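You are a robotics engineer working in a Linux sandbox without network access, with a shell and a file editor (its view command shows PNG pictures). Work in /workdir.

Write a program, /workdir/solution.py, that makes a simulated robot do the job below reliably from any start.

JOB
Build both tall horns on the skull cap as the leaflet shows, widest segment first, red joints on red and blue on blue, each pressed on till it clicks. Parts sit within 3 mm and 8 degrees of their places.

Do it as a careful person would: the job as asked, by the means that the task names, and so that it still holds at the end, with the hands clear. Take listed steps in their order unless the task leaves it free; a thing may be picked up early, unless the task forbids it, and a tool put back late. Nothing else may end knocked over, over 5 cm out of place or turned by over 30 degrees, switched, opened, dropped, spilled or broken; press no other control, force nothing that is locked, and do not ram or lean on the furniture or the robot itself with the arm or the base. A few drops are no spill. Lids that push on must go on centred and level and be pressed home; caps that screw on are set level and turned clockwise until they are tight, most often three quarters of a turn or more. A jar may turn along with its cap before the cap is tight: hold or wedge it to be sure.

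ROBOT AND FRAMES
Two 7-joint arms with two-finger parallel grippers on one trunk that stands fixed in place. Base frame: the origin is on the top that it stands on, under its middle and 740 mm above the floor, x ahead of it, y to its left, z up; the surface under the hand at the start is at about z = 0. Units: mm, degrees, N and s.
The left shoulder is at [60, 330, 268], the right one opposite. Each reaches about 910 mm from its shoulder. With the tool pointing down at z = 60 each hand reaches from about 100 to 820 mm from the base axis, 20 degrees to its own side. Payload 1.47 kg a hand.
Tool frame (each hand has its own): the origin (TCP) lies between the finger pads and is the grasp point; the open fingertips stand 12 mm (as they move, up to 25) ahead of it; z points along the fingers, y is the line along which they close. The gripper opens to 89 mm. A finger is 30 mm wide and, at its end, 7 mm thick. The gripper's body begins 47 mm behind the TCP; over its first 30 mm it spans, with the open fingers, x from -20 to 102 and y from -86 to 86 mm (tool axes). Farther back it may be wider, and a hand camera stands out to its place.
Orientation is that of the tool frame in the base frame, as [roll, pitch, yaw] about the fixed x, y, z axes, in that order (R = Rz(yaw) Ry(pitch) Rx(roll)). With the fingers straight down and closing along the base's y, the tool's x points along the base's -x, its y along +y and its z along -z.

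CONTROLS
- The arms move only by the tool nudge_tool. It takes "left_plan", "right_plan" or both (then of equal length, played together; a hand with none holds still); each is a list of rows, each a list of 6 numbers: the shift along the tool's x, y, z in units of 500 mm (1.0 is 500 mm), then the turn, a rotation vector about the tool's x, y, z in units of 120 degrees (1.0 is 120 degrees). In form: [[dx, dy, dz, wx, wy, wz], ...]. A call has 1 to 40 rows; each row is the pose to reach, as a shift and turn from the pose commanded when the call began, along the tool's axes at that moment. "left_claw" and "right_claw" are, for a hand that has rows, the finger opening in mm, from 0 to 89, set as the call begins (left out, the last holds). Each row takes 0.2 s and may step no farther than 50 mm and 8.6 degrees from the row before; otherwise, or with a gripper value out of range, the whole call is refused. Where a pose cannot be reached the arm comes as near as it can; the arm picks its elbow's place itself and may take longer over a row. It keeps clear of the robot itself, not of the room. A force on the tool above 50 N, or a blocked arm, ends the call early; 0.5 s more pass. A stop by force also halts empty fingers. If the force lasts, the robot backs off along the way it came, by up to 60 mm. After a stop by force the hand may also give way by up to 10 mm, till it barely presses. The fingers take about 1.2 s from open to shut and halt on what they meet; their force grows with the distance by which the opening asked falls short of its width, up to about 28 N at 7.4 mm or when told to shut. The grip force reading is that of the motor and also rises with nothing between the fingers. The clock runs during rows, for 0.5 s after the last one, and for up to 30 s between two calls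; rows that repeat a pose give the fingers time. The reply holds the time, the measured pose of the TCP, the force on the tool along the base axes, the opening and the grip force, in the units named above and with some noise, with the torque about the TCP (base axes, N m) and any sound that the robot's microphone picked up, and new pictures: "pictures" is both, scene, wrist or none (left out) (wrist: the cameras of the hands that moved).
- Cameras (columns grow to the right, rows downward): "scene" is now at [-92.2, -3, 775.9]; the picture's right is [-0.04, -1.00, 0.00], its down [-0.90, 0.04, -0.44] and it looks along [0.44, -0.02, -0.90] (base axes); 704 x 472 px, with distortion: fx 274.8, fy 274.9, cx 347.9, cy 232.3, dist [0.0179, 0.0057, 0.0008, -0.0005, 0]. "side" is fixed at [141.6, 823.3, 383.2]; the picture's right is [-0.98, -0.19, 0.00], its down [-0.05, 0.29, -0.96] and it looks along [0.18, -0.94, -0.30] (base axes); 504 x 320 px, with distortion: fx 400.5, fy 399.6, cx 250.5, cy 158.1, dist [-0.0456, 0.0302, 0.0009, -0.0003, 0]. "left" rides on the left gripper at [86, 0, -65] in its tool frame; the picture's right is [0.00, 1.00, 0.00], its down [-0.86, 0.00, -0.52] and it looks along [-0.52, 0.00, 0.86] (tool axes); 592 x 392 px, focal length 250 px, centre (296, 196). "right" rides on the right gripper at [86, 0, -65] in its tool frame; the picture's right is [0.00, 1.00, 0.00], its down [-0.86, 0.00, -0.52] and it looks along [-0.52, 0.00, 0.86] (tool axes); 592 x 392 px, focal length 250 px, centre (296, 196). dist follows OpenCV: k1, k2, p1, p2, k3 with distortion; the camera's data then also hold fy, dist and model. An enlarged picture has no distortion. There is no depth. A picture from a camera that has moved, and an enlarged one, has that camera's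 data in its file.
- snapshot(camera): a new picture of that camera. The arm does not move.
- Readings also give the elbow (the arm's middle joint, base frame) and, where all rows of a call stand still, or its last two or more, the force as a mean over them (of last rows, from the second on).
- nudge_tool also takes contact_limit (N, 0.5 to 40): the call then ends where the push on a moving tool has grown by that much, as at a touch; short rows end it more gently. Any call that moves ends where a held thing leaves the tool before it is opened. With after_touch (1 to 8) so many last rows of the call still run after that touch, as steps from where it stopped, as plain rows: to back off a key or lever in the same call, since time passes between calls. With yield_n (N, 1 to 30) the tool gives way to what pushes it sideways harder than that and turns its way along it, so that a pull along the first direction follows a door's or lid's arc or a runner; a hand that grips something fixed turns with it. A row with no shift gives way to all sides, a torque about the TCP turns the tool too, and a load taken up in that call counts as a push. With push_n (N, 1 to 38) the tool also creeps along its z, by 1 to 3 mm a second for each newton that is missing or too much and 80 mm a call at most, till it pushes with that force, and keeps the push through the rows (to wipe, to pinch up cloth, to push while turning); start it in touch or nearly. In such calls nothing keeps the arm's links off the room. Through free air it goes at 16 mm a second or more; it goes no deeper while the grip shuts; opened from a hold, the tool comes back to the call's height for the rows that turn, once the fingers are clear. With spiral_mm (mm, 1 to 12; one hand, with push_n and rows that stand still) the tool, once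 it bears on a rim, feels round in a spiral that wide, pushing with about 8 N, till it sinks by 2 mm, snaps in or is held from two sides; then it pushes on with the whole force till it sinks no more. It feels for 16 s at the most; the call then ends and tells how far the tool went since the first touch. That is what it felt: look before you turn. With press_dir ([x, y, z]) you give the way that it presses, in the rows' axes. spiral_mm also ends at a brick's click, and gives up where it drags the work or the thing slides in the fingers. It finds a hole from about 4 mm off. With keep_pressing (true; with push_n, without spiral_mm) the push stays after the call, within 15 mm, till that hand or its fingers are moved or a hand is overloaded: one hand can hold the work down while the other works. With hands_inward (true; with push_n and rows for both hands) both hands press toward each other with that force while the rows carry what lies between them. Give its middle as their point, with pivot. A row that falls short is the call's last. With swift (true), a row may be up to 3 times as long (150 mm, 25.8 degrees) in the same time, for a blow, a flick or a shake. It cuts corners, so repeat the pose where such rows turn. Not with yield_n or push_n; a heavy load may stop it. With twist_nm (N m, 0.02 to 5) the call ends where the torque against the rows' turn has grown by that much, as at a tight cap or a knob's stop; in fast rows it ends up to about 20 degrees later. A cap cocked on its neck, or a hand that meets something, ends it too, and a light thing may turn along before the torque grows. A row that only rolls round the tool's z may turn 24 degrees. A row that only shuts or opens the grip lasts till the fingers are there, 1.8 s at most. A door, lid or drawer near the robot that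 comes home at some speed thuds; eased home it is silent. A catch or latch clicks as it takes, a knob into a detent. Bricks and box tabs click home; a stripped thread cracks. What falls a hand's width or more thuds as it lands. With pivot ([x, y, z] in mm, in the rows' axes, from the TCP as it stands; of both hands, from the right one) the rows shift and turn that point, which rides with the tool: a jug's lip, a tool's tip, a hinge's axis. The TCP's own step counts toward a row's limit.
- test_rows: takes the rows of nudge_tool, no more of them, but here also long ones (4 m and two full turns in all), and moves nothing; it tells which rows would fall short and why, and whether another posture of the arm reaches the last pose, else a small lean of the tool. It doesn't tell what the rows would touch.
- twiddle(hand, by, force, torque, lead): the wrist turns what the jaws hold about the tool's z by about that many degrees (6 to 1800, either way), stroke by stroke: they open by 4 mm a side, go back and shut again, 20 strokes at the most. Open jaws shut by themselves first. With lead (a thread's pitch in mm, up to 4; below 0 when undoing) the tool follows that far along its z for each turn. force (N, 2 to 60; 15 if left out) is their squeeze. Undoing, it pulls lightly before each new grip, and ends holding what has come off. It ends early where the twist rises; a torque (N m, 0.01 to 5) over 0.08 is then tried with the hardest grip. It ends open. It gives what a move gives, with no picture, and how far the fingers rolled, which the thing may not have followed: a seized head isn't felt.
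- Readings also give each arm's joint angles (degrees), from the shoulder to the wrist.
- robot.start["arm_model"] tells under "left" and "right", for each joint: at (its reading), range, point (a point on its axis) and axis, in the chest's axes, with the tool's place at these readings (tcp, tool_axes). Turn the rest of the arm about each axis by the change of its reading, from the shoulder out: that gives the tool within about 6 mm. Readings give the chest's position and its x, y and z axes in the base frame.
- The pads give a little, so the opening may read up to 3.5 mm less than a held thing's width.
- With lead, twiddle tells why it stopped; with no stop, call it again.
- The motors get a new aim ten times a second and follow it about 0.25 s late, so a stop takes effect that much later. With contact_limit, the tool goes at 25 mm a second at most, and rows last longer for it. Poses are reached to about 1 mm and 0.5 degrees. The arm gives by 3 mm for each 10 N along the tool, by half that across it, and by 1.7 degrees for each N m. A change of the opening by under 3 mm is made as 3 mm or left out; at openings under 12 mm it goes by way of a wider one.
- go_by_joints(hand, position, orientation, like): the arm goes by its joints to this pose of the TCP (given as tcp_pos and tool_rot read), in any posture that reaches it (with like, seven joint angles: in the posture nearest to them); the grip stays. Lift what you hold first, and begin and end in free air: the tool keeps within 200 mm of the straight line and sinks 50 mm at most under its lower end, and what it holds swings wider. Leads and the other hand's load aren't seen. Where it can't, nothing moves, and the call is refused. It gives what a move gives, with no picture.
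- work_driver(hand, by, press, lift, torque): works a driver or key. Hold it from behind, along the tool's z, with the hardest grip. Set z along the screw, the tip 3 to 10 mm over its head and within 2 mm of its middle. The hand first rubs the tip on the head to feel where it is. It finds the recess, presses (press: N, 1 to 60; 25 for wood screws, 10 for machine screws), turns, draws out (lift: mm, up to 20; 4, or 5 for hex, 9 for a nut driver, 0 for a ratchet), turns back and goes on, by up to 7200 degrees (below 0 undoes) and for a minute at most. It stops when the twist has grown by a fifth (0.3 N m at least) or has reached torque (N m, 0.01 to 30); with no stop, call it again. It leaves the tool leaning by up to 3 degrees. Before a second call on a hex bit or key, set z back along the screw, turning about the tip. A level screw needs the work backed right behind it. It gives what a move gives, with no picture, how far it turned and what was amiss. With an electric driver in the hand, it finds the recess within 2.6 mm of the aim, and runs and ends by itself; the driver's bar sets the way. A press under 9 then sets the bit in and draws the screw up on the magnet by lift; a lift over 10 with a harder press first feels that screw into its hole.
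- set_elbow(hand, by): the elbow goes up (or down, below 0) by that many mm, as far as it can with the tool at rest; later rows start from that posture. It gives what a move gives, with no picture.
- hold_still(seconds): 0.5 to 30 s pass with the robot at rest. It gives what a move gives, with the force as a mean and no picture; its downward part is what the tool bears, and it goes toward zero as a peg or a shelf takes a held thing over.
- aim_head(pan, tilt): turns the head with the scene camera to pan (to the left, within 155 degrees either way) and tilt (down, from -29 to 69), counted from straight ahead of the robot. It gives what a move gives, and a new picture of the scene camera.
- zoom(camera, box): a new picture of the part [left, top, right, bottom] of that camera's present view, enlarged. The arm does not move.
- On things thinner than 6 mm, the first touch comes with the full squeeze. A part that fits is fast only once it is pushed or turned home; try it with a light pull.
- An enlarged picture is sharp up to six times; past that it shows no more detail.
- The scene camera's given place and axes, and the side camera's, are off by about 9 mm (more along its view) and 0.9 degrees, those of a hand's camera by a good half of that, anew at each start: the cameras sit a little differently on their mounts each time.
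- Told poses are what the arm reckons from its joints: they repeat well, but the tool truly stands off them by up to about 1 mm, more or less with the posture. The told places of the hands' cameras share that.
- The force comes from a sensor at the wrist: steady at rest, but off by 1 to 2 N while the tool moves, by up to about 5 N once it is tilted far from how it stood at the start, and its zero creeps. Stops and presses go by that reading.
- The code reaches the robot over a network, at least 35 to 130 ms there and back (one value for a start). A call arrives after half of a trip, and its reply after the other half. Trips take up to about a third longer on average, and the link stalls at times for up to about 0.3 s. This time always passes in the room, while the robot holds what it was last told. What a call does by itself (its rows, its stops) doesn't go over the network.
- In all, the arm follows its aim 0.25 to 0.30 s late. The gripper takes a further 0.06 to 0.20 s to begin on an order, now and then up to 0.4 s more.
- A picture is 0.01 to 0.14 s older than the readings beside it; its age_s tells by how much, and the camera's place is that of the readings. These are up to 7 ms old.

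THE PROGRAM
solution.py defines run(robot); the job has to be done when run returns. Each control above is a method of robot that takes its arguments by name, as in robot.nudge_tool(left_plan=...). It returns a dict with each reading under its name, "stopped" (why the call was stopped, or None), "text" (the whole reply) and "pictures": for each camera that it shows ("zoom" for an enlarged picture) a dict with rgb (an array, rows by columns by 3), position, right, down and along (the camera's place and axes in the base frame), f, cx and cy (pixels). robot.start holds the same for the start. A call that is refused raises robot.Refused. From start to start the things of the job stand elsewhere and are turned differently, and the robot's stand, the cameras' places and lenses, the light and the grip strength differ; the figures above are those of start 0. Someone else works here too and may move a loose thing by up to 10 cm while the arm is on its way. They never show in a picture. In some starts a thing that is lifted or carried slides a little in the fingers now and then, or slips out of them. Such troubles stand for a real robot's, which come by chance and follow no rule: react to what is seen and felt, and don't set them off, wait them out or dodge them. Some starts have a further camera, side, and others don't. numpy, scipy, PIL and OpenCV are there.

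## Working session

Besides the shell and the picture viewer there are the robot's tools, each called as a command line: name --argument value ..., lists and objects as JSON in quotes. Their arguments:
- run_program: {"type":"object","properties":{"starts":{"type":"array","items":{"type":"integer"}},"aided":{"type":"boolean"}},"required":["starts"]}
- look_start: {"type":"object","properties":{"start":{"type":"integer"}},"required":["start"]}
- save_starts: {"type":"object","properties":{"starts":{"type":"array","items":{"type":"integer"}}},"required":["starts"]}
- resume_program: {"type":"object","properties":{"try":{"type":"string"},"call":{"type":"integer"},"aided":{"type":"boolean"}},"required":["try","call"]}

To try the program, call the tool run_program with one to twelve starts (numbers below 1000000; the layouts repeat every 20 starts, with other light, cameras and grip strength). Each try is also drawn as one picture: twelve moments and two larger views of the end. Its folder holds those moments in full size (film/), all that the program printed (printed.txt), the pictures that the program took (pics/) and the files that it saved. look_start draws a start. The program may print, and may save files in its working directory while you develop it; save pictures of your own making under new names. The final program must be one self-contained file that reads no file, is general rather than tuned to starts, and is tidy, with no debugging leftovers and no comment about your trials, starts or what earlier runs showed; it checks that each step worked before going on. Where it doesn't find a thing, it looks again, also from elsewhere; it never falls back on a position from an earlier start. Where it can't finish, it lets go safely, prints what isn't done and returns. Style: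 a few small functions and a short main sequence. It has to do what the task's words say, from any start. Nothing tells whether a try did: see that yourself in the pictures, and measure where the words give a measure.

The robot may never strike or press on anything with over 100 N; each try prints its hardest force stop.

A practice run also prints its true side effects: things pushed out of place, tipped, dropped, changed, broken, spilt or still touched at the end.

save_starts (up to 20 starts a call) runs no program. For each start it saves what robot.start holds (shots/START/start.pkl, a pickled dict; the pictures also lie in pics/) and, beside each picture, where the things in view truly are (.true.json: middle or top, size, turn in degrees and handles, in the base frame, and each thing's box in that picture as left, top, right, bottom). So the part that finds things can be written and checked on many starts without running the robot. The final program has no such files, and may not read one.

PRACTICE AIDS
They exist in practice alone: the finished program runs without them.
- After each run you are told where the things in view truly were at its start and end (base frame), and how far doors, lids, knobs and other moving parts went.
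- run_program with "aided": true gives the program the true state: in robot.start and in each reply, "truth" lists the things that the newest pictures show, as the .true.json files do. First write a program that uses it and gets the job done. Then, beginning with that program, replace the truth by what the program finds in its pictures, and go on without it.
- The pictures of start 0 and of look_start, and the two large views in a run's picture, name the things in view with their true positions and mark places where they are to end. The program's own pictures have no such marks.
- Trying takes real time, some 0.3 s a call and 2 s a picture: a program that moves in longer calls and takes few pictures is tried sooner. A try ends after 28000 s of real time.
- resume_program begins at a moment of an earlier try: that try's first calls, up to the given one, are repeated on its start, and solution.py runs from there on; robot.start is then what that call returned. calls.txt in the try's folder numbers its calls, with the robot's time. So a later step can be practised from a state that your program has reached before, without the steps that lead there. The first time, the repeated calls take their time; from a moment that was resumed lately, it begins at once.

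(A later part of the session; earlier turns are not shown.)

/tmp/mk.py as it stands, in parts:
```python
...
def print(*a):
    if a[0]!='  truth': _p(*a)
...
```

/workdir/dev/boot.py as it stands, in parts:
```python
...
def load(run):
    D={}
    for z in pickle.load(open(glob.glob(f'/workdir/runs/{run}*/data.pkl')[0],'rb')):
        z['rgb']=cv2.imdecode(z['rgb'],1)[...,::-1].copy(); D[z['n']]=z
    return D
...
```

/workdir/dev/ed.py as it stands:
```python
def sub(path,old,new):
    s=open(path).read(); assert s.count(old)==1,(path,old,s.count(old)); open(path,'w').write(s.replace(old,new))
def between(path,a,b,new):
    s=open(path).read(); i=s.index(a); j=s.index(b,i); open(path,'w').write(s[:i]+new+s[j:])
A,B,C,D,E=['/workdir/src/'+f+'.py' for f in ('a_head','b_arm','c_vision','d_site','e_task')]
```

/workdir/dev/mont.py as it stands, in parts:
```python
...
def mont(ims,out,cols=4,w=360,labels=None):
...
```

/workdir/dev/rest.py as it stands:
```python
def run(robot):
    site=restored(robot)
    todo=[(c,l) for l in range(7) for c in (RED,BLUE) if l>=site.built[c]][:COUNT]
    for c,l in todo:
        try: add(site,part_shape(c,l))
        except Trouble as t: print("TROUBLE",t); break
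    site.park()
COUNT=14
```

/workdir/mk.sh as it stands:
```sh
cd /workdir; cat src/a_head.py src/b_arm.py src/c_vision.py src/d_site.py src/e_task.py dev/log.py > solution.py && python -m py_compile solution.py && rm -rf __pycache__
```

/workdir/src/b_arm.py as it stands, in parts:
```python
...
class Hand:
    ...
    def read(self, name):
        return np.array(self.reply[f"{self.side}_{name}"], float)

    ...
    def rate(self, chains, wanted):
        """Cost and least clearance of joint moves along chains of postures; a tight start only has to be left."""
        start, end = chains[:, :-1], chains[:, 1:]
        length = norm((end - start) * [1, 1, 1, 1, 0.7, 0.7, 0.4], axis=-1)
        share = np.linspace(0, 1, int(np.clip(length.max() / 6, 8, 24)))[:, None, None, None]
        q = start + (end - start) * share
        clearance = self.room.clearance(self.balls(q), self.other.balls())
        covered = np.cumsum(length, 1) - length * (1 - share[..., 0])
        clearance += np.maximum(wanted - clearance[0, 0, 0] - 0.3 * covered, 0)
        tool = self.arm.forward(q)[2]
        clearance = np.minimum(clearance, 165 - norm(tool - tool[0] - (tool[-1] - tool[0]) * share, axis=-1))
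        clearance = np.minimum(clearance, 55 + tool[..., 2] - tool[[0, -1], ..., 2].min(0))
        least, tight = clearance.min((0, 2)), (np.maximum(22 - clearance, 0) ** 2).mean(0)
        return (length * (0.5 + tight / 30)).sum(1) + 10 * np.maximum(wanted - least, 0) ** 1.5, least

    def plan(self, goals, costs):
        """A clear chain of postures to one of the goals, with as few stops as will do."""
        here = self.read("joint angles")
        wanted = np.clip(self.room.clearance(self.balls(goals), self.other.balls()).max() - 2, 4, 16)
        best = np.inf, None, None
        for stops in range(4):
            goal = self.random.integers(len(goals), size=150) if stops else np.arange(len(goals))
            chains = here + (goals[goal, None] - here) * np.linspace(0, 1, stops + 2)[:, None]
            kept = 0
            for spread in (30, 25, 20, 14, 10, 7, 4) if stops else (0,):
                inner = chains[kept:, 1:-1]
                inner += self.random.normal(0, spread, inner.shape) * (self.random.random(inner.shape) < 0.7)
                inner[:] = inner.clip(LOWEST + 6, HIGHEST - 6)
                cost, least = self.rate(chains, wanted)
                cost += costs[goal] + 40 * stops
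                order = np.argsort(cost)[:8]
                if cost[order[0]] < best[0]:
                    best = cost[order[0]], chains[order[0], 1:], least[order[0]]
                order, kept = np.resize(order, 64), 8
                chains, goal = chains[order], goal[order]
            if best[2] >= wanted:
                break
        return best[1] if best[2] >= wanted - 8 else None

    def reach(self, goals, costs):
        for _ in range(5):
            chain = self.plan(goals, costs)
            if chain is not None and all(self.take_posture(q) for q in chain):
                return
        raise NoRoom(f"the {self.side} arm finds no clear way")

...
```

```bash
cd /workdir && sed -n '/^42 /,/^51 /p' runs/051_start4/log.txt | cut -c1-420; echo; sed -n '/^67 /,/^76 /p' runs/051_start4/log.txt | cut -c1-420
```

```text
42 zoom {'camera': 'left', 'box': [173, 166, 422, 333]}
   # pick left between the fingers [ 317.   266.2   19.9] -33.97 [ 73.  -59.7] 0.39 0.39 | true [304.0, 243.0, 22.0] yaw err -1.0 tilt 76 z [-4.0, 47.0]
43 nudge_tool {'left_plan': [0.0, 0.0, 0.0, 0.0, 0.0, 0.0, 5], 'left_claw': 0.0} -> 952.6 [307.2, 243.9, 36.8] [-179.9, 10.0, -114.2] F [-0.3, 0.3, -0.4] M [-0.02, -0.04, 0.02] w 20.4 q [6, -15, 20, 171, -12, 24, -78] []
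44 nudge_tool {'left_plan': [-13.9, -0.1, -78.8, 0.0, 0.0, 0.0, 6]} -> 954.4 [306.8, 243.7, 116.9] [-179.9, 9.9, -114.2] F [0.0, 0.4, -0.7] M [-0.02, -0.02, 0.02] w 20.4 q [14, -34, 14, 167, -3, 46, -87] []
45 zoom {'camera': 'left', 'box': [172, 166, 423, 333]}
   #   in hand [-0.1 -0.  -0. ] [ 0.1 -0.1 -0.1] 0.43 | true [303.0, 243.0, 102.0] yaw err -1.1 tilt 76 z [76.0, 128.0]
   #   in hand [-0.2  0.2 -0.5] [ 1.8  0.5  0.1] 0.56 | true [303.0, 243.0, 102.0] yaw err -0.4 tilt 76 z [76.0, 128.0]
46 go_by_joints {'hand': 'left', 'position': [247.8, 314.9, 52.8], 'like': [16.6, 5.6, 9.9, 150.6, -20.9, 70.7, -11.1], 'orientation': [178.7, 48.3, -54.1]} -> 958.4 [247.6, 315.3, 52.6] [178.4, 48.4, -54.2] F [-0.3, 0.1, -0.7] M [0.07, 0.01, 0.0] w 20.4 q [15, 6, 11, 150, -21, 71, -11] []
REFUSED go_by_joints {'hand': 'left', 'position': [317.4, 235.9, 117.7], 'like': [56.5, 24.4, -19.1, 120.1, -15.4, 97.6, 162.0], 'orientation': [178.9, -64.8, 121.3]} it found no way there; nothing moved
REFUSED go_by_joints {'hand': 'left', 'position': [317.4, 235.9, 117.7], 'like': [47.0, 23.5, -9.1, 119.9, -17.7, 98.6, 165.0], 'orientation': [178.9, -64.8, 121.3]} it found no way there; nothing moved
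REFUSED go_by_joints {'hand': 'left', 'position': [317.4, 235.9, 117.7], 'like': [47.0, 23.5, -9.1, 119.9, -17.7, 98.6, 165.0], 'orientation': [178.9, -64.8, 121.3]} it found no way there; nothing moved
REFUSED go_by_joints {'hand': 'left', 'position': [317.4, 235.9, 117.7], 'like': [47.0, 23.5, -9.1, 119.9, -17.7, 98.6, 165.0], 'orientation': [178.9, -64.8, 121.3]} it found no way there; nothing moved
REFUSED go_by_joints {'hand': 'left', 'position': [317.4, 235.9, 117.7], 'like': [47.0, 23.5, -9.1, 119.9, -17.7, 98.6, 165.0], 'orientation': [178.9, -64.8, 121.3]} it found no way there; nothing moved
REFUSED go_by_joints {'hand': 'left', 'position': [317.4, 235.9, 117.7], 'like': [47.0, 23.5, -9.1, 119.9, -17.7, 98.6, 165.0], 'orientation': [178.9, -64.8, 121.3]} it found no way there; nothing moved
REFUSED go_by_joints {'hand': 'left', 'position': [317.4, 235.9, 117.7], 'like': [47.0, 23.5, -9.1, 119.9, -17.7, 98.6, 165.0], 'orientation': [178.9, -64.8, 121.3]} it found no way there; nothing moved
REFUSED go_by_joints {'hand': 'left', 'position': [317.4, 235.9, 117.7], 'like': [47.0, 23.5, -9.1, 119.9, -17.7, 98.6, 165.0], 'orientation': [178.9, -64.8, 121.3]} it found no way there; nothing moved
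REFUSED go_by_joints {'hand': 'left', 'position': [317.4, 235.9, 117.7], 'like': [47.0, 23.5, -9.1, 119.9, -17.7, 98.6, 165.0], 'orientation': [178.9, -64.8, 121.3]} it found no way there; nothing moved
REFUSED go_by_joints {'hand': 'left', 'position': [317.4, 235.9, 117.7], 'like': [47.0, 23.5, -9.1, 119.9, -17.7, 98.6, 165.0], 'orientation': [178.9, -64.8, 121.3]} it found no way there; nothing moved
REFUSED go_by_joints {'hand': 'left', 'position': [317.4, 235.9, 117.7], 'like': [47.0, 23.5, -9.1, 119.9, -17.7, 98.6, 165.0], 'orientation': [178.9, -64.8, 121.3]} it found no way there; nothing moved
REFUSED go_by_joints {'hand': 'left', 'position': [317.4, 235.9, 117.7], 'like': [47.0, 23.5, -9.1, 119.9, -17.7, 98.6, 165.0], 'orientation': [178.9, -64.8, 121.3]} it found no way there; nothing moved
REFUSED go_by_joints {'hand': 'left', 'position': [317.4, 235.9, 117.7], 'like': [47.0, 23.5, -9.1, 119.9, -17.7, 98.6, 165.0], 'orientation': [178.9, -64.8, 121.3]} it found no way there; nothing moved
REFUSED go_by_joints {'hand': 'left', 'position': [317.4, 235.9, 117.7], 'like': [47.0, 23.5, -9.1, 119.9, -17.7, 98.6, 165.0], 'orientation': [178.9, -64.8, 121.3]} it found no way there; nothing moved
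REFUSED go_by_joints {'hand': 'left', 'position': [317.4, 235.9, 117.7], 'like': [47.0, 23.5, -9.1, 119.9, -17.7, 98.6, 165.0], 'orientation': [178.9, -64.8, 121.3]} it found no way there; nothing moved
REFUSED go_by_joints {'hand': 'left', 'position': [317.4, 235.9, 117.7], 'like': [47.0, 23.5, -9.1, 119.9, -17.7, 98.6, 165.0], 'orientation': [178.9, -64.8, 121.3]} it found no way there; nothing moved
REFUSED go_by_joints {'hand': 'left', 'position': [317.4, 235.9, 117.7], 'like': [47.0, 23.5, -9.1, 119.9, -17.7, 98.6, 165.0], 'orientation': [178.9, -64.8, 121.3]} it found no way there; nothing moved
REFUSED go_by_joints {'hand': 'left', 'position': [317.4, 235.9, 117.7], 'like': [47.0, 23.5, -9.1, 119.9, -17.7, 98.6, 165.0], 'orientation': [178.9, -64.8, 121.3]} it found no way there; nothing moved
REFUSED go_by_joints {'hand': 'left', 'position': [317.4, 235.9, 117.7], 'like': [47.0, 23.5, -9.1, 119.9, -17.7, 98.6, 165.0], 'orientation': [178.9, -64.8, 121.3]} it found no way there; nothing moved
REFUSED go_by_joints {'hand': 'left', 'position': [317.4, 235.9, 117.7], 'like': [47.0, 23.5, -9.1, 119.9, -17.7, 98.6, 165.0], 'orientation': [178.9, -64.8, 121.3]} it found no way there; nothing moved
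47 nudge_tool {'contact_limit': 3, 'left_plan': [26.2, -0.6, 23.2, 0.0, 0.0, -0.0, 19]} -> 963.7 [247.6, 315.1, 47.7] [178.4, 48.2, -54.3] F [-0.4, 0.3, -0.9] M [0.05, 0.02, 0.01] w 20.4 q [15, 7, 11, 150, -21, 70, -11] ["stopped in row 5 (left hand): the force on the tool changed by as much as was asked; the commanded pose now lies on the row's line, as far along as the tool got"]
   # set down [ 229.5  339.    49.9] [113.  -58.3] [-0.4  0.3 -0.9] | true [241.0, 319.0, 37.0] yaw err 2.5 tilt 110 z [9.0, 64.0]
48 nudge_tool {'left_plan': [0.0, 0.0, 0.0, 0.0, 0.0, 0.0, 5], 'left_claw': 36.53702714150624} -> 965.7 [247.5, 315.0, 47.7] [178.4, 48.3, -54.3] F [-0.4, 0.2, -0.8] M [0.06, 0.01, 0.01] w 36.6 q [15, 7, 11, 150, -21, 70, -11] []
49 nudge_tool {'left_plan': [0.0, 0.0, -80.0, 0.0, -0.0, 0.0, 8]} -> 968.0 [283.8, 267.5, 101.1] [178.4, 48.3, -54.3] F [-0.5, 0.4, -0.7] M [0.04, 0.0, 0.01] w 36.6 q [18, 6, 14, 139, -16, 83, -12] []
50 go_by_joints {'hand': 'left', 'position': [358.8, 330.0, 437.0], 'like': [0.0, -30.0, 0.0, 110.0, 0.0, 100.0, -90.0], 'orientation': [180.0, 0.0, -90.0]} -> 970.4 [358.3, 330.3, 437.3] [180.0, 0.2, -89.8] F [-0.1, 0.2, -0.4] M [-0.02, -0.02, 0.02] w 36.6 q [-1, -30, 1, 110, 0, 100, -90] []
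51 zoom {'camera': 'scene', 'box': [161, 168, 365, 295]}

67 zoom {'camera': 'left', 'box': [167, 156, 423, 326]}
   # pick left between the fingers [ 224.8  343.1   20.3] 21.66 [ 73.7 -82.6] 0.39 0.32 | true [234.0, 322.0, 21.0] yaw err -1.3 tilt 77 z [-3.0, 44.0]
68 nudge_tool {'left_plan': [0.0, 0.0, 0.0, 0.0, 0.0, 0.0, 5], 'left_claw': 0.0} -> 1003.8 [237.5, 322.1, 40.0] [-179.8, 22.5, -66.2] F [-0.4, 0.2, -0.3] M [0.0, -0.07, 0.0] w 17.8 q [-4, -25, 28, 175, -6, 44, -40] []
69 nudge_tool {'left_plan': [-30.6, -0.3, -73.9, 0.0, 0.0, 0.0, 6]} -> 1005.7 [237.9, 322.1, 120.3] [-179.8, 22.5, -66.2] F [-0.3, 0.4, -0.7] M [-0.01, -0.04, 0.02] w 17.8 q [2, -44, 22, 170, -3, 67, -48] []
70 zoom {'camera': 'left', 'box': [167, 156, 423, 326]}
   #   in hand [-0.7  0.3 -0.4] [ 0.2 -1.4 -1.1] 0.16 | true [234.0, 322.0, 101.0] yaw err 5.0 tilt 76 z [78.0, 125.0]
   #   in hand [ 2.1  0.7 -0.3] [ 1.2 -5.8 -2.4] 0.51 | true [234.0, 322.0, 101.0] yaw err 0.3 tilt 76 z [78.0, 125.0]
71 go_by_joints {'hand': 'left', 'position': [319.7, 235.4, 117.8], 'like': [-85.9, -27.5, 117.1, 126.9, 0.1, 86.9, 156.0], 'orientation': [170.6, -51.0, 137.2]} -> 1011.4 [319.9, 235.5, 118.0] [170.3, -51.0, 137.4] F [-0.2, 0.4, -0.8] M [0.04, 0.02, 0.03] w 17.8 q [-82, -32, 113, 127, 3, 87, 153] []
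72 nudge_tool {'left_plan': [-0.1, -0.2, 0.1, 0.1, -0.0, 0.1, 4]} -> 1012.8 [319.8, 235.7, 118.0] [170.3, -51.0, 137.4] F [-0.2, 0.4, -0.7] M [0.03, 0.02, 0.03] w 17.8 q [-82, -32, 113, 127, 3, 87, 153] []
73 nudge_tool {'left_plan': [-46.9, -6.7, 37.1, 0.1, -0.0, 0.1, 5]} -> 1014.4 [319.0, 234.6, 57.2] [170.9, -50.9, 137.1] F [-0.3, 0.5, -0.9] M [0.03, 0.01, 0.03] w 17.8 q [-89, -40, 121, 128, 10, 80, 151] []
74 nudge_tool {'contact_limit': 3, 'left_plan': [-27.2, -3.5, 21.8, 0.0, 0.0, -0.0, 19]} -> 1017.1 [319.9, 234.2, 42.1] [170.8, -50.9, 137.1] F [-0.1, 0.2, -0.4] M [0.05, 0.02, 0.03] w 17.8 q [-90, -42, 123, 127, 12, 78, 150] ["stopped in row 10 (left hand): the force on the tool changed by as much as was asked; the commanded pose now lies on the row's line, as far along as the tool got"]
   # set down [ 315.5  245.6   13.4] [   0.2 -131.9] [-0.1  0.2 -0.4] | true [311.0, 251.0, 36.0] yaw err 2.1 tilt 2 z [9.0, 63.0]
75 nudge_tool {'left_plan': [0.0, 0.0, 0.0, 0.0, 0.0, 0.0, 5], 'left_claw': 36.53702714150624} -> 1019.1 [319.8, 234.3, 42.1] [170.8, -50.9, 137.1] F [-0.3, 0.2, -0.7] M [0.05, 0.01, 0.01] w 36.3 q [-90, -42, 123, 127, 12, 78, 150] []
76 nudge_tool {'left_plan': [0.0, 0.0, -80.0, -0.0, -0.0, 0.0, 8]} -> 1021.5 [355.3, 183.7, 91.9] [170.8, -50.9, 137.1] F [-0.2, 0.2, -0.9] M [0.06, 0.03, 0.01] w 36.3 q [-92, -43, 122, 113, 10, 90, 151] []
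```

```bash
cd /workdir && python - <<'X'
exec(open('/workdir/dev/ed.py').read())
sub(B,'''        clearance = np.minimum(clearance, 165 - norm(tool - tool[0] - (tool[-1] - tool[0]) * share, axis=-1))
        clearance = np.minimum(clearance, 55 + tool[..., 2] - tool[[0, -1], ..., 2].min(0))
''','''        z, astray = tool[..., 2], norm(tool - tool[0] - (tool[-1] - tool[0]) * share, axis=-1)
        lowest = np.maximum(z[[0, -1]].min(0) - 55, np.minimum(z[0, :, :1], z[-1, :, -1:]).clip(max=110) - 35)
        clearance = np.min([clearance, 165 - astray, z - lowest], 0)
''')
sub(B,'def plan(self, goals, costs):','def plan(self, goals, costs, fewest):')
sub(B,'for stops in range(4):','for stops in range(fewest, 4):')
sub(B,'''        for _ in range(5):
            chain = self.plan(goals, costs)
''','''        for fewest in (0, 0, 1, 2, 2):
            chain = self.plan(goals, costs, fewest)
''')
X
sh mk.sh; python dev/resume.py 040_start7 632 7 6 dev/rest.py; (timeout 500 python dev/m3.py 0 20 "range(7)" > /tmp/m1.txt 2>&1 &) ; timeout 500 python dev/m3.py 20 40 "[5,6,6]" | grep -c stops; sleep 15; cat /tmp/m1.txt
```

```text
20
0 L5 c1 at [ 171. -152.] tilt 120: [r 26/63 -> 31 stops 3 9s]
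1 L3 c1 at [ 197. -349.] tilt 66: [r 23/56 -> 33 stops 2 11s]
2 L5 c-1 at [342. 167.] tilt 120: [l 3/75 -> 42 stops 2 3s]
3 L5 c-1 at [361. 254.] tilt 120: [l 3/75 -> 42 stops 2 5s]
4 L5 c1 at [ 398. -144.] tilt 69: [r 21/48 -> 0 stops 1 3s]
5 L4 c1 at [ 269. -211.] tilt 66: [r 9/57 -> 0 stops 2 4s]
6 L3 c1 at [ 255. -212.] tilt 123: [r 21/21 -> 123 stops 1 2s] [r 14/62 -> 47 stops 1 3s]
7 L6 c1 at [ 361. -191.] tilt 75: [r 3/63 -> 9 stops 1 4s]
8 L5 c-1 at [227. 319.] tilt 69: [l 30/39 -> 0 stops 1 1s]
9 L2 c1 at [ 296. -316.] tilt 126: [r 29/63 -> 34 stops 1 6s]
10 L5 c1 at [ 346. -178.] tilt 120: [r 10/10 -> 120 stops 1 6s] [r 23/66 -> 31 stops 1 3s]
11 L0 c-1 at [197. 327.] tilt 99: [l 27/27 -> 99 stops 1 4s] [l 29/51 -> 19 stops 1 3s]
12 L4 c-1 at [199. 164.] tilt 66: [r 6/60 -> 0 stops 2 5s]
13 L6 c1 at [ 352. -213.] tilt 75: [r 9/57 -> 9 stops 2 6s]
14 L1 c1 at [ 310. -268.] tilt 120: FAIL choose no hand has room to take it 2s
15 L6 c1 at [ 237. -132.] tilt 75: [l 12/63 -> 0 stops 2 7s]
16 L3 c1 at [ 319. -147.] tilt 123: [r 0/0 -> 123 stops 1 3s] [l 14/62 -> 47 stops 2 6s]
17 L5 c1 at [ 286. -204.] tilt 120: [r 35/54 -> 31 stops 1 3s]
18 L6 c-1 at [214. 174.] tilt 75: [r 9/9 -> 75 stops 2 5s] [l 18/57 -> 0 stops 1 4s]
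19 L4 c-1 at [217. 138.] tilt 66: [l 0/66 -> 0 stops 1 3s]
```

resume_program --try "040_start7" --call 632 --aided true

```text
start 7: the program ran to its end; ended at 999 s after 92 calls; force stops 0; side effects: none; picture: runs/052_start7/film.png
truly, at the start (base frame, mm): red-jointed horn segment middle [415.0, 130.0, 27.0], turned -81.0 degrees; red-jointed horn segment middle [324.0, 181.0, 27.0], turned -62.0 degrees; red-jointed horn segment middle [244.0, 64.0, 27.0], turned -71.0 degrees; red-jointed horn segment middle [413.0, 219.0, 26.0], turned -109.0 degrees; red-jointed horn segment middle [245.0, 154.0, 26.0], turned -104.0 degrees; red-jointed horn segment middle [411.0, 44.0, 26.0], turned -64.0 degrees; red-jointed horn tip middle [333.0, 83.0, 36.0], turned -125.0 degrees; blue-jointed horn segment middle [325.0, -400.0, 27.0], turned -68.0 degrees; blue-jointed horn segment middle [411.0, -261.0, 27.0], turned -69.0 degrees; blue-jointed horn segment middle [411.0, -439.0, 27.0], turned -92.0 degrees; blue-jointed horn segment middle [328.0, -310.0, 26.0], turned -104.0 degrees; blue-jointed horn segment middle [416.0, -355.0, 26.0], turned -106.0 degrees; blue-jointed horn segment middle [243.0, -374.0, 26.0], turned -107.0 degrees; blue-jointed horn tip middle [250.0, -281.0, 36.0], turned -94.0 degrees; skull cap middle [310.0, -110.0, 37.0], turned -90.0 degrees; tall horn leaflet middle [606.0, -103.0, 133.0], turned -93.0 degrees
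truly, at the end (base frame, mm): red-jointed horn segment middle [312.0, -64.0, 73.0], turned -90.0 degrees; red-jointed horn segment middle [312.0, -61.0, 100.0], turned -88.0 degrees; red-jointed horn segment middle [315.0, -53.0, 127.0], turned -91.0 degrees; red-jointed horn segment middle [319.0, -43.0, 153.0], turned -90.0 degrees; red-jointed horn segment middle [325.0, -30.0, 180.0], turned -91.0 degrees; red-jointed horn segment middle [332.0, -20.0, 207.0], turned -91.0 degrees; red-jointed horn tip middle [343.0, -12.0, 244.0], turned -90.0 degrees; blue-jointed horn segment middle [312.0, -156.0, 73.0], turned -90.0 degrees; blue-jointed horn segment middle [312.0, -160.0, 100.0], turned -91.0 degrees; blue-jointed horn segment middle [315.0, -167.0, 127.0], turned -90.0 degrees; blue-jointed horn segment middle [319.0, -178.0, 153.0], turned -91.0 degrees; blue-jointed horn segment middle [325.0, -190.0, 180.0], turned -89.0 degrees; blue-jointed horn segment middle [332.0, -201.0, 207.0], turned -89.0 degrees; blue-jointed horn tip middle [343.0, -208.0, 244.0], turned -91.0 degrees; bath lid middle [346.0, 400.0, 42.0], turned -90.0 degrees; white pellet cup middle [235.0, 410.0, 39.0], turned -90.0 degrees
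blue tip: it slipped out of the fingers; beginning anew
calls 92 clock 998.7
```

```bash
cd /workdir && cut -c1-200 runs/052_start7/notes.txt | grep -v "in hand\| pick " | head -70; grep -c REFUSED runs/052_start7/log.txt;  CAL=040_start3 python dev/resume.py 047_start3 247 0 0 dev/rest.py
```

```text
[1] PART 6 1 
[8] locate [ 247.4 -281.4   36.2] [ 246.2 -280.2    9. ] -92.99 [  0.1 -87.1] 0.59 [ 37.5] | true [251.0, -281.0, 36.0] yaw err 1.0 tilt 0 z [9.0, 63.0]
[8] way right (28, 45, -1) [ 351.8 -370.6    9.2] [   0. -180.] 
[22] EVENT ['stopped (right hand): the held thing left the tool; the commanded pose is now the measured one']
[22] TROUBLE it slipped out of the fingers 
[26] sighted inf 
[26] follow [ 0.  0.  0.] -0.00 
[30] on peg? [ 0.1  1.8  3.8] 0.18 
[36] locate [ 288.7 -314.7   36.2] [ 274.  -317.    19.6] -94.27 [ 75.   75.7] 0.51 [ 34.5] | true [301.0, -320.0, 21.0] yaw err -0.3 tilt 77 z [-3.0, 44.0]
[36] way right (39, 180) [ 361.8 -376.2    9.2] [   0. -180.] 
[52] set down [ 363.6 -366.7   12.5] [  0.4  79.8] [-0.7  0.2 -0.1] | true [361.0, -371.0, 36.0] yaw err 5.9 tilt 4 z [8.0, 65.0]
[61] locate [ 350.4 -365.5   36.2] [ 363.7 -365.5    9. ] 144.48 [   0.2 -103.6] 0.64 [ 36.] | true [360.0, -369.0, 36.0] yaw err 0.5 tilt 0 z [9.0, 63.0]
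[61] way right (0, 0, 1) [ 334.7 -207.3  217.2] [   0. -180.] 
[77] joint [-0.3  2.4 -0. ] [-0.  0. -0.] 0.50 
[81] touch [-0.6  1.1  6.6] [ 0.  -0.1  0.6] 
[86] eased [ 1.4  0.6  6. ] False 
[87] SNAP between [-0.7, 1.2, 0.0] [-3.6, -6.2, 28.9]
[88] pressed [ 1.4  4.3 -2.4] True 
[91] sits [ 0.1  0.7 -0. ] [ 0.   0.  -0.9] 0.58 | true [343.0, -208.0, 244.0] yaw err 0.9 tilt 0 z [217.0, 271.0]
0
```

resume_program --try "047_start3" --call 247 --aided true

```text
start 3: the program ran to its end; ended at 1598 s after 724 calls; force stops 0; side effects: none; picture: runs/053_start3/film.png
truly, at the start (base frame, mm): red-jointed horn segment middle [365.0, 230.0, 27.0], turned -81.0 degrees; red-jointed horn segment middle [274.0, 281.0, 27.0], turned -62.0 degrees; red-jointed horn segment middle [194.0, 164.0, 27.0], turned -71.0 degrees; red-jointed horn segment middle [363.0, 320.0, 26.0], turned -109.0 degrees; red-jointed horn segment middle [195.0, 254.0, 26.0], turned -104.0 degrees; red-jointed horn segment middle [361.0, 144.0, 26.0], turned -64.0 degrees; red-jointed horn tip middle [283.0, 183.0, 36.0], turned -125.0 degrees; blue-jointed horn segment middle [275.0, -300.0, 27.0], turned -67.0 degrees; blue-jointed horn segment middle [361.0, -161.0, 27.0], turned -69.0 degrees; blue-jointed horn segment middle [361.0, -339.0, 27.0], turned -92.0 degrees; blue-jointed horn segment middle [278.0, -210.0, 26.0], turned -104.0 degrees; blue-jointed horn segment middle [366.0, -255.0, 26.0], turned -105.0 degrees; blue-jointed horn segment middle [194.0, -274.0, 26.0], turned -107.0 degrees; blue-jointed horn tip middle [200.0, -181.0, 36.0], turned -94.0 degrees; tall horn leaflet middle [535.0, -26.0, 133.0], turned -87.0 degrees; skull cap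 middle [260.0, -10.0, 37.0], turned -90.0 degrees
truly, at the end (base frame, mm): red-jointed horn segment middle [261.0, 36.0, 73.0], turned -91.0 degrees; red-jointed horn segment middle [262.0, 39.0, 100.0], turned -89.0 degrees; red-jointed horn segment middle [264.0, 47.0, 127.0], turned -90.0 degrees; red-jointed horn segment middle [269.0, 57.0, 153.0], turned -91.0 degrees; red-jointed horn segment middle [259.0, 199.0, 26.0], turned -120.0 degrees; red-jointed horn segment middle [361.0, 144.0, 26.0], turned -64.0 degrees; red-jointed horn tip middle [315.0, 169.0, 22.0], turned -109.0 degrees; blue-jointed horn segment middle [261.0, -56.0, 73.0], turned -91.0 degrees; blue-jointed horn segment middle [262.0, -60.0, 100.0], turned -91.0 degrees; blue-jointed horn segment middle [264.0, -67.0, 127.0], turned -93.0 degrees; blue-jointed horn segment middle [268.0, -78.0, 153.0], turned -90.0 degrees; blue-jointed horn segment middle [366.0, -255.0, 26.0], turned -105.0 degrees; blue-jointed horn segment middle [227.0, -194.0, 24.0], turned -141.0 degrees; blue-jointed horn tip middle [203.0, -157.0, 36.0], turned -57.0 degrees; bath lid middle [296.0, 500.0, 42.0], turned -90.0 degrees
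red segment 1: it has been moved; beginning anew
red segment 1: the joint is not where it was; beginning anew
red segment 1: the joint is not where it was; beginning anew
blue segment 1: the joint is not where it was; beginning anew
red segment 5: no hand has room to take it; beginning anew
red segment 5: no hand has room to take it; beginning anew
red segment 5: no hand has room to take it; beginning anew
red segment 5: no hand has room to take it; beginning anew
red segment 5: no hand has room to take it; beginning anew
red segment 5: no hand has room to take it; beginning anew
red segment 5: no hand has room to take it; beginning anew
red segment 5: no hand has room to take it; beginning anew
red segment 5: no hand has room to take it; beginning anew
TROUBLE it could not be brought to its place
calls 716 clock 1598.0
```

```bash
cd /workdir && cut -c1-190 runs/053_start3/notes.txt | grep -E "PART|locate|way|TROUBLE|EVENT|set down|on peg" | head -90; grep -c REFUSED runs/053_start3/log.txt
```

```text
[1] PART 0 -1 
[7] locate [ 262.3  120.2   36.6] [ 269.2  124.1    9.6] -90.67 [   0.  -177.6] 0.26 [ 31.2] | true [266.0, 139.0, 25.0] yaw err -126.7 tilt 117 z [-14.0, 63.0]
[13] locate [ 262.5  120.3   36.6] [ 257.8  145.    27.6] 18.36 [  99.4 -148.4] 0.35 [ 21.3] | true [266.0, 139.0, 25.0] yaw err -17.6 tilt 117 z [-14.0, 63.0]
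[13] way left (88, 180) [ 217.4  247.8   17.9] [  19.4 -148.4] 
[17] TROUBLE it has been moved 
[35] locate [ 262.4  120.3   36.6] [ 272.   104.4   37.1] -168.21 [ 93.8 -89.2] 0.31 [ 26.7] | true [266.0, 139.0, 25.0] yaw err 155.8 tilt 117 z [-14.0, 63.0]
[41] locate [ 262.5  120.3   36.6] [ 261.6  135.    35.8] -160.82 [155.1  -2.2] 0.26 [ 23.6] | true [266.0, 139.0, 25.0] yaw err 163.2 tilt 117 z [-14.0, 63.0]
[44] locate [ 307.   203.6   36.6] [ 302.7  201.9   35.8] 43.75 [  99.  -148.7] 0.49 [ 23.5] | true [317.0, 193.0, 33.0] yaw err -1.3 tilt 99 z [-7.0, 73.0]
[44] way left (93, 180) [ 217.5  247.9   17.7] [  19.  -148.7] 
[63] set down [ 216.7  248.3   17.8] [  19.1 -148.7] [ 0.5 -0.2 -0.2] | true [221.0, 251.0, 34.0] yaw err 1.7 tilt 18 z [6.0, 63.0]
[72] locate [ 217.4  252.5   36.6] [ 219.3  252.7    9.2] 166.77 [  0.  -20.5] 0.64 [ 24.5] | true [219.0, 253.0, 27.0] yaw err -1.2 tilt 0 z [9.0, 45.0]
[73] way right (16, 270, -1) [ 260.7   36.5   55.6] [   0. -180.] 
[90] TROUBLE the joint is not where it was 
[96] set down [ 349.6  250.9    9.2] [ 0.3  4.1] [ 0.   1.   0.8] | true [349.0, 251.0, 27.0] yaw err -0.1 tilt 0 z [9.0, 45.0]
[115] on peg? [-2.1  0.1  0.9] 0.27 
[121] locate [ 349.2  246.6   36.6] [ 349.2  251.     9.5] -61.21 [   0.1  112.2] 0.74 [ 29.9] | true [349.0, 251.0, 27.0] yaw err -1.2 tilt 0 z [9.0, 45.0]
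[121] way left (16, 90, -1) [ 260.3   36.3   55.6] [   0. -180.] 
[137] TROUBLE the joint is not where it was 
[142] set down [ 351.   251.8    9.5] [   0.3 -131.6] [ 0.4 -0.3  0.6] | true [351.0, 251.0, 27.0] yaw err 0.1 tilt 0 z [9.0, 45.0]
[156] on peg? [ 0.1  4.3  6.1] 0.19 
[164] locate [ 351.   247.1   36.6] [ 350.9  251.8    9.2] -58.83 [  0.1  82.3] 0.62 [ 31.9] | true [351.0, 251.0, 27.0] yaw err 1.2 tilt 0 z [9.0, 45.0]
[164] way left (16, 270, -1) [ 260.8   35.9   55.6] [   0. -180.] 
[195] PART 0 1 
[201] locate [ 269.9 -302.2   36.6] [ 268.4 -298.9    9.4] -71.28 [  0.   45.7] 0.62 [ 31.3] | true [268.0, -299.0, 27.0] yaw err -0.3 tilt 0 z [9.0, 45.0]
[201] way right (16, 135, -1) [260.4 -56.1  55.6] [   0. -180.] 
[217] TROUBLE the joint is not where it was 
[222] set down [ 221.  -318.3    9.5] [ 0.6  2.4] [ 0.5  0.5  0.8] | true [221.0, -318.0, 27.0] yaw err -0.8 tilt 1 z [9.0, 46.0]
[239] on peg? [-3.2 -6.8  0.5] 0.27 
[245] locate [ 220.4 -321.8   36.6] [ 220.9 -318.7    9.4] -120.91 [  0.2 -24.2] 0.58 [ 36.5] | true [221.0, -318.0, 27.0] yaw err -1.9 tilt 0 z [9.0, 45.0]
[245] way right (16, 135, 1) [260.6 -56.   55.6] [   0. -180.] 
[273] PART 1 -1 
[279] locate [ 276.   284.4   36.6] [ 276.6  280.9    9.1] 120.01 [  0.1 -78.3] 0.67 [ 25.4  20.9] | true [276.0, 282.0, 27.0] yaw err 1.0 tilt 0 z [9.0, 45.0]
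[279] way left (16, 180, -1) [ 261.4   38.    82.6] [   0. -180.] 
[311] PART 1 1 
[318] locate [ 345.6 -139.9   36.6] [ 341.  -135.1    9.2] -69.95 [   0.  -147.4] 0.64 [ 24.6  22.7] | true [342.0, -136.0, 27.0] yaw err 0.1 tilt 0 z [9.0, 45.0]
[318] way right (0, 0, -1) [261.3 -58.   82.6] [   0. -180.] 
[348] PART 2 -1 
[355] locate [ 262.7  120.1   36.6] [ 265.7  120.7   29.4] 36.58 [ 117.5  145.8] 0.66 [ 28.6  16.5] | true [266.0, 138.0, 25.0] yaw err 0.6 tilt 117 z [-14.0, 63.0]
[355] way left (106, 180) [ 216.5  249.7   21.3] [  34.5  145.8] 
[385] set down [ 217.8  298.    61.1] [  34.5  146.2] [ 0.6 -0.3  0.5] | true [223.0, 303.0, 77.0] yaw err -0.9 tilt 34 z [43.0, 111.0]
[395] locate [ 192.8  271.    36.6] [ 199.6  279.3    9.2] -114.08 [  0.1  17.4] 0.58 [ 26.7  23.9] | true [197.0, 276.0, 27.0] yaw err -0.1 tilt 0 z [9.0, 45.0]
[395] way left (28, 135, 1) [ 263.6   43.1  109.6] [   0. -180.] 
[424] PART 2 1 
[431] locate [ 365.3 -348.7   36.6] [ 360.5 -335.3    9.2] -92.06 [   0.1 -161.3] 0.65 [ 23.2  24.8] | true [361.0, -339.0, 27.0] yaw err -0.1 tilt 0 z [9.0, 45.0]
[431] way right (0, 0, -1) [263.4 -63.1 109.6] [   0. -180.] 
[480] PART 3 -1 
[487] locate [ 369.1  322.7   36.6] [ 360.4  315.6    9.1] 71.12 [   0. -145.] 0.64 [ 22.3  23.9] | true [363.0, 319.0, 26.0] yaw err 0.1 tilt 0 z [9.0, 44.0]
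[487] way left (0, 0, -1) [ 267.2   52.5  136.6] [   0. -180.] 
[518] PART 3 1 
[524] locate [ 268.3 -206.6   36.6] [ 268.4 -192.3    9.3] -112.34 [   0.1  164.2] 0.57 [ 27.3  19.9] | true [267.0, -198.0, 26.0] yaw err 0.7 tilt 0 z [9.0, 44.0]
[525] way left (16, 315, 1) [267.  -72.5 136.6] [   0. -180.] 
[555] PART 4 -1 
[563] locate [ 292.8  218.1   36.6] [ 291.4  189.5   24.6] 130.13 [ 67.7 -28.6] 0.55 [ 22.1  18.3] | true [295.0, 207.0, 27.0] yaw err 0.1 tilt 67 z [-6.0, 60.0]
[563] way left (69, 180) [ 254.8  196.7    9.6] [   0. -180.] 
[579] set down [ 255.5  196.5    8.4] [  0.4  28.7] [ 0.7 -0.5  0.8] | true [259.0, 199.0, 27.0] yaw err 0.0 tilt 0 z [9.0, 44.0]
[589] locate [ 267.2  202.8   36.6] [ 255.4  196.     9.5] 59.90 [   0.1  143.9] 0.48 [ 27.   24.6] | true [259.0, 199.0, 26.0] yaw err -0.1 tilt 0 z [9.0, 44.0]
[589] TROUBLE no hand has room to take it 
[605] locate [ 267.2  202.8   36.6] [ 255.6  196.3    9.2] 60.57 [   0.1 -155.1] 0.57 [ 22.8  22.6] | true [259.0, 199.0, 26.0] yaw err 0.6 tilt 0 z [9.0, 44.0]
[605] TROUBLE no hand has room to take it 
[621] locate [ 267.2  202.8   36.6] [ 254.9  196.3    9.3] 58.19 [   0.1  111.9] 0.56 [ 20.8  21.9] | true [259.0, 199.0, 26.0] yaw err -1.8 tilt 0 z [9.0, 44.0]
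[621] TROUBLE no hand has room to take it 
[637] locate [ 267.2  202.8   36.6] [ 255.4  196.2    9.4] 60.55 [   0.1 -113.3] 0.54 [ 21.8  25. ] | true [259.0, 199.0, 26.0] yaw err 0.6 tilt 0 z [9.0, 44.0]
[637] TROUBLE no hand has room to take it 
[652] locate [ 267.2  202.8   36.6] [ 255.1  196.4    9.2] 59.47 [   0.1  122.2] 0.67 [ 24.2  25.9] | true [259.0, 199.0, 26.0] yaw err -0.5 tilt 0 z [9.0, 44.0]
[652] TROUBLE no hand has room to take it 
[667] locate [ 267.3  202.8   36.6] [ 255.6  196.     9.3] 60.99 [   0.1  177.5] 0.48 [ 22.1  24.9] | true [259.0, 199.0, 26.0] yaw err 1.0 tilt 0 z [9.0, 44.0]
[667] TROUBLE no hand has room to take it 
[683] locate [ 267.2  202.8   36.6] [ 255.7  196.3    9.3] 60.59 [   0.1  165.8] 0.54 [ 20.9  23.7] | true [259.0, 199.0, 26.0] yaw err 0.6 tilt 0 z [9.0, 44.0]
[683] TROUBLE no hand has room to take it 
[699] locate [ 267.2  202.8   36.6] [ 255.1  196.3    9.3] 58.18 [   0.1  107.5] 0.56 [ 21.9  21.6] | true [259.0, 199.0, 26.0] yaw err -1.8 tilt 0 z [9.0, 44.0]
[699] TROUBLE no hand has room to take it 
[715] locate [ 267.2  202.8   36.6] [ 255.3  196.6    9.2] 59.74 [   0.   142.6] 0.67 [ 20.4  20.4] | true [259.0, 199.0, 26.0] yaw err -0.3 tilt 0 z [9.0, 44.0]
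[715] TROUBLE no hand has room to take it 
8
```

```bash
cd /workdir && grep -E "joint \[|follow|sighted" runs/053_start3/notes.txt | cut -c1-120| head -40; sed -n '/^367 /,/^387 /p' runs/053_start3/log.txt | grep -v "^   #" | cut -c1-300; cat > dev/x.py <<'E'
exec(open('/workdir/dev/boot.py').read())
D=load('053_start3')
print(sorted(D)[:60])
ims=[D[n]['rgb'] for n in (90,137,217,582,583,589) if n in D]
mont(ims,'/tmp/a.png',3,480)
E
python dev/x.py
```

```text
[21] sighted 1.83 
[25] joint [ 0.3 -0.3  0. ] [ 0.   0.  -0.1] 0.49 
[29] joint [ 0.3 -0.2  0. ] [-0.  -0.   0.2] 0.68 
[29] follow [ 0.   0.1  0. ] -0.27 
[90] joint [-0.3  0.2 -0. ] [-0.   0.   0.1] 0.30 
[102] sighted 1.92 
[106] joint [-0.   0.1  0. ] [ 0.   0.   0.4] 0.68 
[111] joint [ 0.3 -0.4  0. ] [ 0.  -0.   0.1] 0.69 
[111] follow [-0.3 -0.1  0. ] 0.11 
[137] joint [ 0.2 -0.  -0. ] [ 0.   0.   0.3] 0.30 
[147] sighted 1.92 
[150] joint [-0.3 -0.3 -0. ] [ 0.   0.   0.1] 0.72 
[153] joint [ 0.8 -0.2 -0. ] [-0.   0.1  0. ] 0.45 
[153] follow [ 0.4 -0.5  0. ] -0.11 
[180] joint [ 0.7  0.1 -0. ] [-0.   0.   0.1] 0.39 
[217] joint [ 0.3  0.2 -0. ] [-0.   0.  -0.1] 0.25 
[227] sighted 2.13 
[231] joint [-0.  -0.3  0. ] [ 0.  -0.  -0.1] 0.54 
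[236] joint [ 0.9 -0.1  0. ] [-0.   0.1 -0.2] 0.48 
[236] follow [ 0.1  0.1  0. ] 0.15 
[261] joint [ 0.1  0.  -0. ] [-0. -0.  0.] 0.67 
[295] joint [ 0.5  0.2 -0. ] [ 0.   0.  -0.4] 0.66 
[334] joint [ 0.6  0.1 -0. ] [-0.  -0.  -0.2] 0.64 
[411] joint [ 0.2  0.3 -0. ] [ 0.   0.   0.1] 0.55 
[447] joint [ 0.7  0.5 -0. ] [-0.  -0.  -0.1] 0.63 
[503] joint [ 0.3 -0.4 -0. ] [ 0.  -0.   0.1] 0.60 
[540] joint [-0.4  0.1 -0. ] [-0.   0.  -0.2] 0.66 
[592] sighted 0.82 
[595] joint [-1.1 -0.7 -0. ] [ 0.   0.   0.1] 0.62 
[599] joint [ 1.7  0.1 -0. ] [-0.   0.  -0.1] 0.58 
[599] follow [ 0.   0.2  0. ] -0.29 
[608] sighted 0.78 
[611] joint [-1.7 -1.   0. ] [ 0. -0. -0.] 0.48 
[615] joint [ 2.2  0.9 -0. ] [ 0.   0.  -0.1] 0.57 
[615] follow [ 0.5 -0.6  0. ] 0.18 
[624] sighted 0.79 
[627] joint [-1.6 -0.8 -0. ] [ 0.  0. -0.] 0.52 
[631] joint [ 2.  -0.2 -0. ] [-0.  -0.   0.1] 0.42 
[631] follow [-0.7  0.2  0. ] -0.33 
[640] sighted 0.81 
367 zoom {'camera': 'left', 'box': [159, 180, 426, 358]}
368 go_by_joints {'hand': 'left', 'position': [268.8, 315.0, 293.7], 'like': [2.5, -28.4, 44.7, 144.1, -31.2, 104.8, -6.2], 'orientation': [-119.6, 44.1, -19.8]} -> 1032.8 [269.0, 315.1, 294.3] [-119.6, 44.2, -19.7] F [0.4, -0.2, 0.4] M [-0.07, 0.03, 0.06] w 43.9 q [3, -28, 44, 144, -32, 105, -6] []
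REFUSED go_by_joints {'hand': 'left', 'position': [208.6, 245.0, 118.5], 'like': [1.7, 74.1, 90.0, 166.1, -62.7, 143.3, -159.0], 'orientation': [-171.7, -71.5, 18.4]} it found no way there; nothing moved
REFUSED go_by_joints {'hand': 'left', 'position': [208.6, 245.0, 118.5], 'like': [1.7, 74.1, 90.0, 166.1, -62.7, 143.3, -159.0], 'orientation': [-171.7, -71.5, 18.4]} it found no way there; nothing moved
REFUSED go_by_joints {'hand': 'left', 'position': [254.3, 287.6, 169.3], 'like': [2.5, 32.1, 75.8, 159.8, -55.5, 124.1, -98.8], 'orientation': [87.7, -17.5, 139.6]} it found no way there; nothing moved
REFUSED go_by_joints {'hand': 'left', 'position': [259.4, 354.4, 346.0], 'like': [-3.0, 6.0, 51.5, 146.5, -48.8, 142.5, -77.1], 'orientation': [58.7, 29.8, 171.0]} it found no way there; nothing moved
369 go_by_joints {'hand': 'left', 'position': [350.9, 156.8, 222.2], 'like': [13.5, 3.0, 51.8, 131.8, -49.5, 97.9, -68.3], 'orientation': [128.5, 49.8, -177.6]} -> 1040.2 [351.2, 156.5, 221.9] [128.5, 50.0, -177.7] F [0.7, -0.1, 0.4] M [-0.06, 0.08, 0.09] w 43.9 q [15, 3, 50, 132, -50, 98, -68] []
370 go_by_joints {'hand': 'left', 'position': [296.6, 217.1, 208.8], 'like': [-4.2, 36.9, 83.7, 145.5, -61.4, 134.2, -134.9], 'orientation': [92.0, -41.2, 140.9]} -> 1042.9 [296.9, 217.2, 209.1] [92.3, -41.2, 140.9] F [0.6, -0.1, 0.7] M [-0.11, 0.09, 0.08] w 43.9 q [-4, 36, 84, 146, -61, 133, -136] 
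REFUSED go_by_joints {'hand': 'left', 'position': [208.6, 245.0, 118.5], 'like': [1.4, 68.8, 91.1, 166.8, -62.8, 138.8, -162.0], 'orientation': [-171.7, -71.5, 18.4]} it found no way there; nothing moved
371 go_by_joints {'hand': 'left', 'position': [212.9, 289.9, 118.5], 'like': [-15.1, 51.8, 90.1, 161.0, -54.7, 123.2, -165.0], 'orientation': [-171.7, -71.5, 48.4]} -> 1044.8 [212.7, 290.0, 118.0] [-171.2, -71.4, 47.6] F [0.5, 0.0, 0.6] M [-0.09, 0.08, 0.07] w 43.9 q [-15, 52, 90, 161, -55, 124, -16
372 nudge_tool {'left_plan': [0.4, 0.2, -0.2, 0.2, 0.0, -0.3, 4]} -> 1046.2 [212.7, 289.5, 118.8] [-171.4, -71.5, 48.4] F [0.6, -0.1, 0.6] M [-0.09, 0.09, 0.09] w 43.9 q [-15, 52, 90, 161, -55, 124, -165] []
373 nudge_tool {'left_plan': [-57.1, 2.8, 19.3, -0.3, -0.0, 0.0, 5]} -> 1047.4 [213.2, 290.1, 78.3] [-172.5, -71.5, 48.9] F [0.6, -0.3, 0.6] M [-0.09, 0.1, 0.09] w 43.9 q [-7, 53, 77, 160, -61, 119, -161] ["left hand out of reach, approached as far as the arm can: row 3 (row 3: the arm would meet th
374 nudge_tool {'contact_limit': 3, 'left_plan': [-33.2, 1.4, 11.0, -0.0, -0.0, 0.0, 19]} -> 1048.4 [213.2, 290.1, 78.2] [-172.4, -71.5, 48.9] F [0.6, -0.3, 0.6] M [-0.09, 0.1, 0.09] w 43.9 q [-7, 53, 77, 160, -61, 119, -161] ["left hand out of reach, approached as far as the arm can: row 2 (row 2: 
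375 nudge_tool {'contact_limit': 3, 'left_plan': [-33.2, 1.5, 11.0, -0.0, 0.0, 0.0, 19]} -> 1049.3 [213.3, 290.1, 78.2] [-172.4, -71.5, 48.9] F [0.5, -0.4, 0.7] M [-0.1, 0.1, 0.09] w 43.9 q [-7, 53, 77, 160, -61, 119, -161] ["left hand out of reach, approached as far as the arm can: row 2 (row 2: th
376 nudge_tool {'contact_limit': 3, 'left_plan': [-33.2, 1.5, 11.0, -0.0, 0.0, 0.0, 19]} -> 1050.3 [213.3, 290.1, 78.2] [-172.4, -71.5, 48.9] F [0.4, -0.3, 0.6] M [-0.09, 0.09, 0.07] w 43.9 q [-7, 53, 77, 160, -61, 119, -161] ["left hand out of reach, approached as far as the arm can: row 2 (row 2: 
377 nudge_tool {'contact_limit': 3, 'left_plan': [-33.2, 1.5, 11.0, -0.0, 0.0, 0.0, 19]} -> 1051.3 [213.3, 290.1, 78.2] [-172.4, -71.5, 48.9] F [0.4, -0.2, 0.8] M [-0.12, 0.11, 0.07] w 43.9 q [-7, 53, 77, 160, -61, 119, -161] ["left hand out of reach, approached as far as the arm can: row 2 (row 2: 
378 nudge_tool {'contact_limit': 3, 'left_plan': [-33.2, 1.5, 11.0, -0.0, 0.0, 0.0, 19]} -> 1052.3 [213.3, 290.1, 78.2] [-172.4, -71.5, 48.9] F [0.3, -0.1, 0.6] M [-0.1, 0.09, 0.05] w 43.9 q [-7, 53, 77, 160, -61, 119, -161] ["left hand out of reach, approached as far as the arm can: row 2 (row 2: t
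379 nudge_tool {'contact_limit': 3, 'left_plan': [-33.2, 1.5, 11.0, -0.0, 0.0, 0.0, 19]} -> 1053.3 [213.3, 290.1, 78.2] [-172.4, -71.5, 48.9] F [0.7, -0.4, 0.6] M [-0.09, 0.1, 0.11] w 43.9 q [-7, 53, 77, 160, -61, 119, -161] ["left hand out of reach, approached as far as the arm can: row 2 (row 2: t
380 nudge_tool {'contact_limit': 3, 'left_plan': [-33.2, 1.5, 11.0, -0.0, 0.0, 0.0, 19]} -> 1054.3 [213.3, 290.1, 78.2] [-172.4, -71.5, 48.9] F [0.6, -0.1, 0.7] M [-0.11, 0.11, 0.08] w 43.9 q [-7, 53, 77, 160, -61, 119, -161] ["left hand out of reach, approached as far as the arm can: row 2 (row 2: 
381 nudge_tool {'contact_limit': 3, 'left_plan': [-33.2, 1.5, 11.0, -0.0, 0.0, 0.0, 19]} -> 1055.3 [213.3, 290.1, 78.2] [-172.4, -71.5, 48.9] F [0.5, -0.2, 0.5] M [-0.09, 0.09, 0.07] w 43.9 q [-7, 53, 77, 160, -61, 119, -161] ["left hand out of reach, approached as far as the arm can: row 2 (row 2: 
382 nudge_tool {'contact_limit': 3, 'left_plan': [-33.2, 1.5, 11.0, -0.0, 0.0, 0.0, 19]} -> 1056.3 [213.3, 290.1, 78.2] [-172.4, -71.5, 48.9] F [0.4, -0.2, 0.5] M [-0.09, 0.08, 0.06] w 43.9 q [-7, 53, 77, 160, -61, 119, -161] ["left hand out of reach, approached as far as the arm can: row 2 (row 2: 
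383 nudge_tool {'contact_limit': 3, 'left_plan': [-33.2, 1.5, 11.0, -0.0, 0.0, 0.0, 19]} -> 1057.3 [213.3, 290.1, 78.2] [-172.4, -71.5, 48.9] F [0.6, -0.2, 0.6] M [-0.1, 0.11, 0.09] w 43.9 q [-7, 53, 77, 160, -61, 119, -161] ["left hand out of reach, approached as far as the arm can: row 2 (row 2: t
384 nudge_tool {'contact_limit': 3, 'left_plan': [-33.2, 1.5, 11.0, -0.0, 0.0, 0.0, 19]} -> 1058.3 [213.3, 290.1, 78.2] [-172.4, -71.5, 48.9] F [0.5, -0.3, 0.6] M [-0.09, 0.1, 0.08] w 43.9 q [-7, 53, 77, 160, -61, 119, -161] ["left hand out of reach, approached as far as the arm can: row 2 (row 2: t
385 nudge_tool {'contact_limit': 3, 'left_plan': [-33.2, 1.5, 11.0, -0.0, 0.0, 0.0, 19]} -> 1059.3 [213.2, 290.1, 78.2] [-172.4, -71.5, 48.9] F [0.6, -0.3, 0.5] M [-0.07, 0.09, 0.1] w 43.9 q [-7, 53, 77, 160, -61, 119, -161] ["left hand out of reach, approached as far as the arm can: row 2 (row 2: t
386 nudge_tool {'left_plan': [0.0, 0.0, 0.0, 0.0, 0.0, 0.0, 5], 'left_claw': 57.41793936525255} -> 1061.4 [213.3, 290.1, 78.2] [-172.4, -71.5, 48.9] F [0.7, -0.2, 0.7] M [-0.09, 0.1, 0.1] w 57.6 q [-7, 53, 77, 160, -61, 119, -161] []
387 nudge_tool {'left_plan': [0.0, -0.0, -80.0, -0.0, 0.0, 0.0, 7]} -> 1063.3 [171.9, 226.3, 103.7] [-172.5, -71.5, 48.9] F [0.5, 0.0, 0.8] M [-0.1, 0.11, 0.08] w 57.6 q [9, 54, 79, 148, -48, 121, -158] []
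[2, 3, 7, 9, 10, 13, 17, 20, 21, 25, 29, 31, 32, 35, 37, 38, 41, 44, 48, 50, 53, 56, 67, 68, 72, 78, 80, 83, 86, 89, 90, 101, 102, 106, 111, 115, 117, 118, 121, 125, 127, 130, 133, 136, 137, 146, 147, 150, 153, 156, 159, 160, 164, 168, 170, 173, 176, 179, 180, 182]
```

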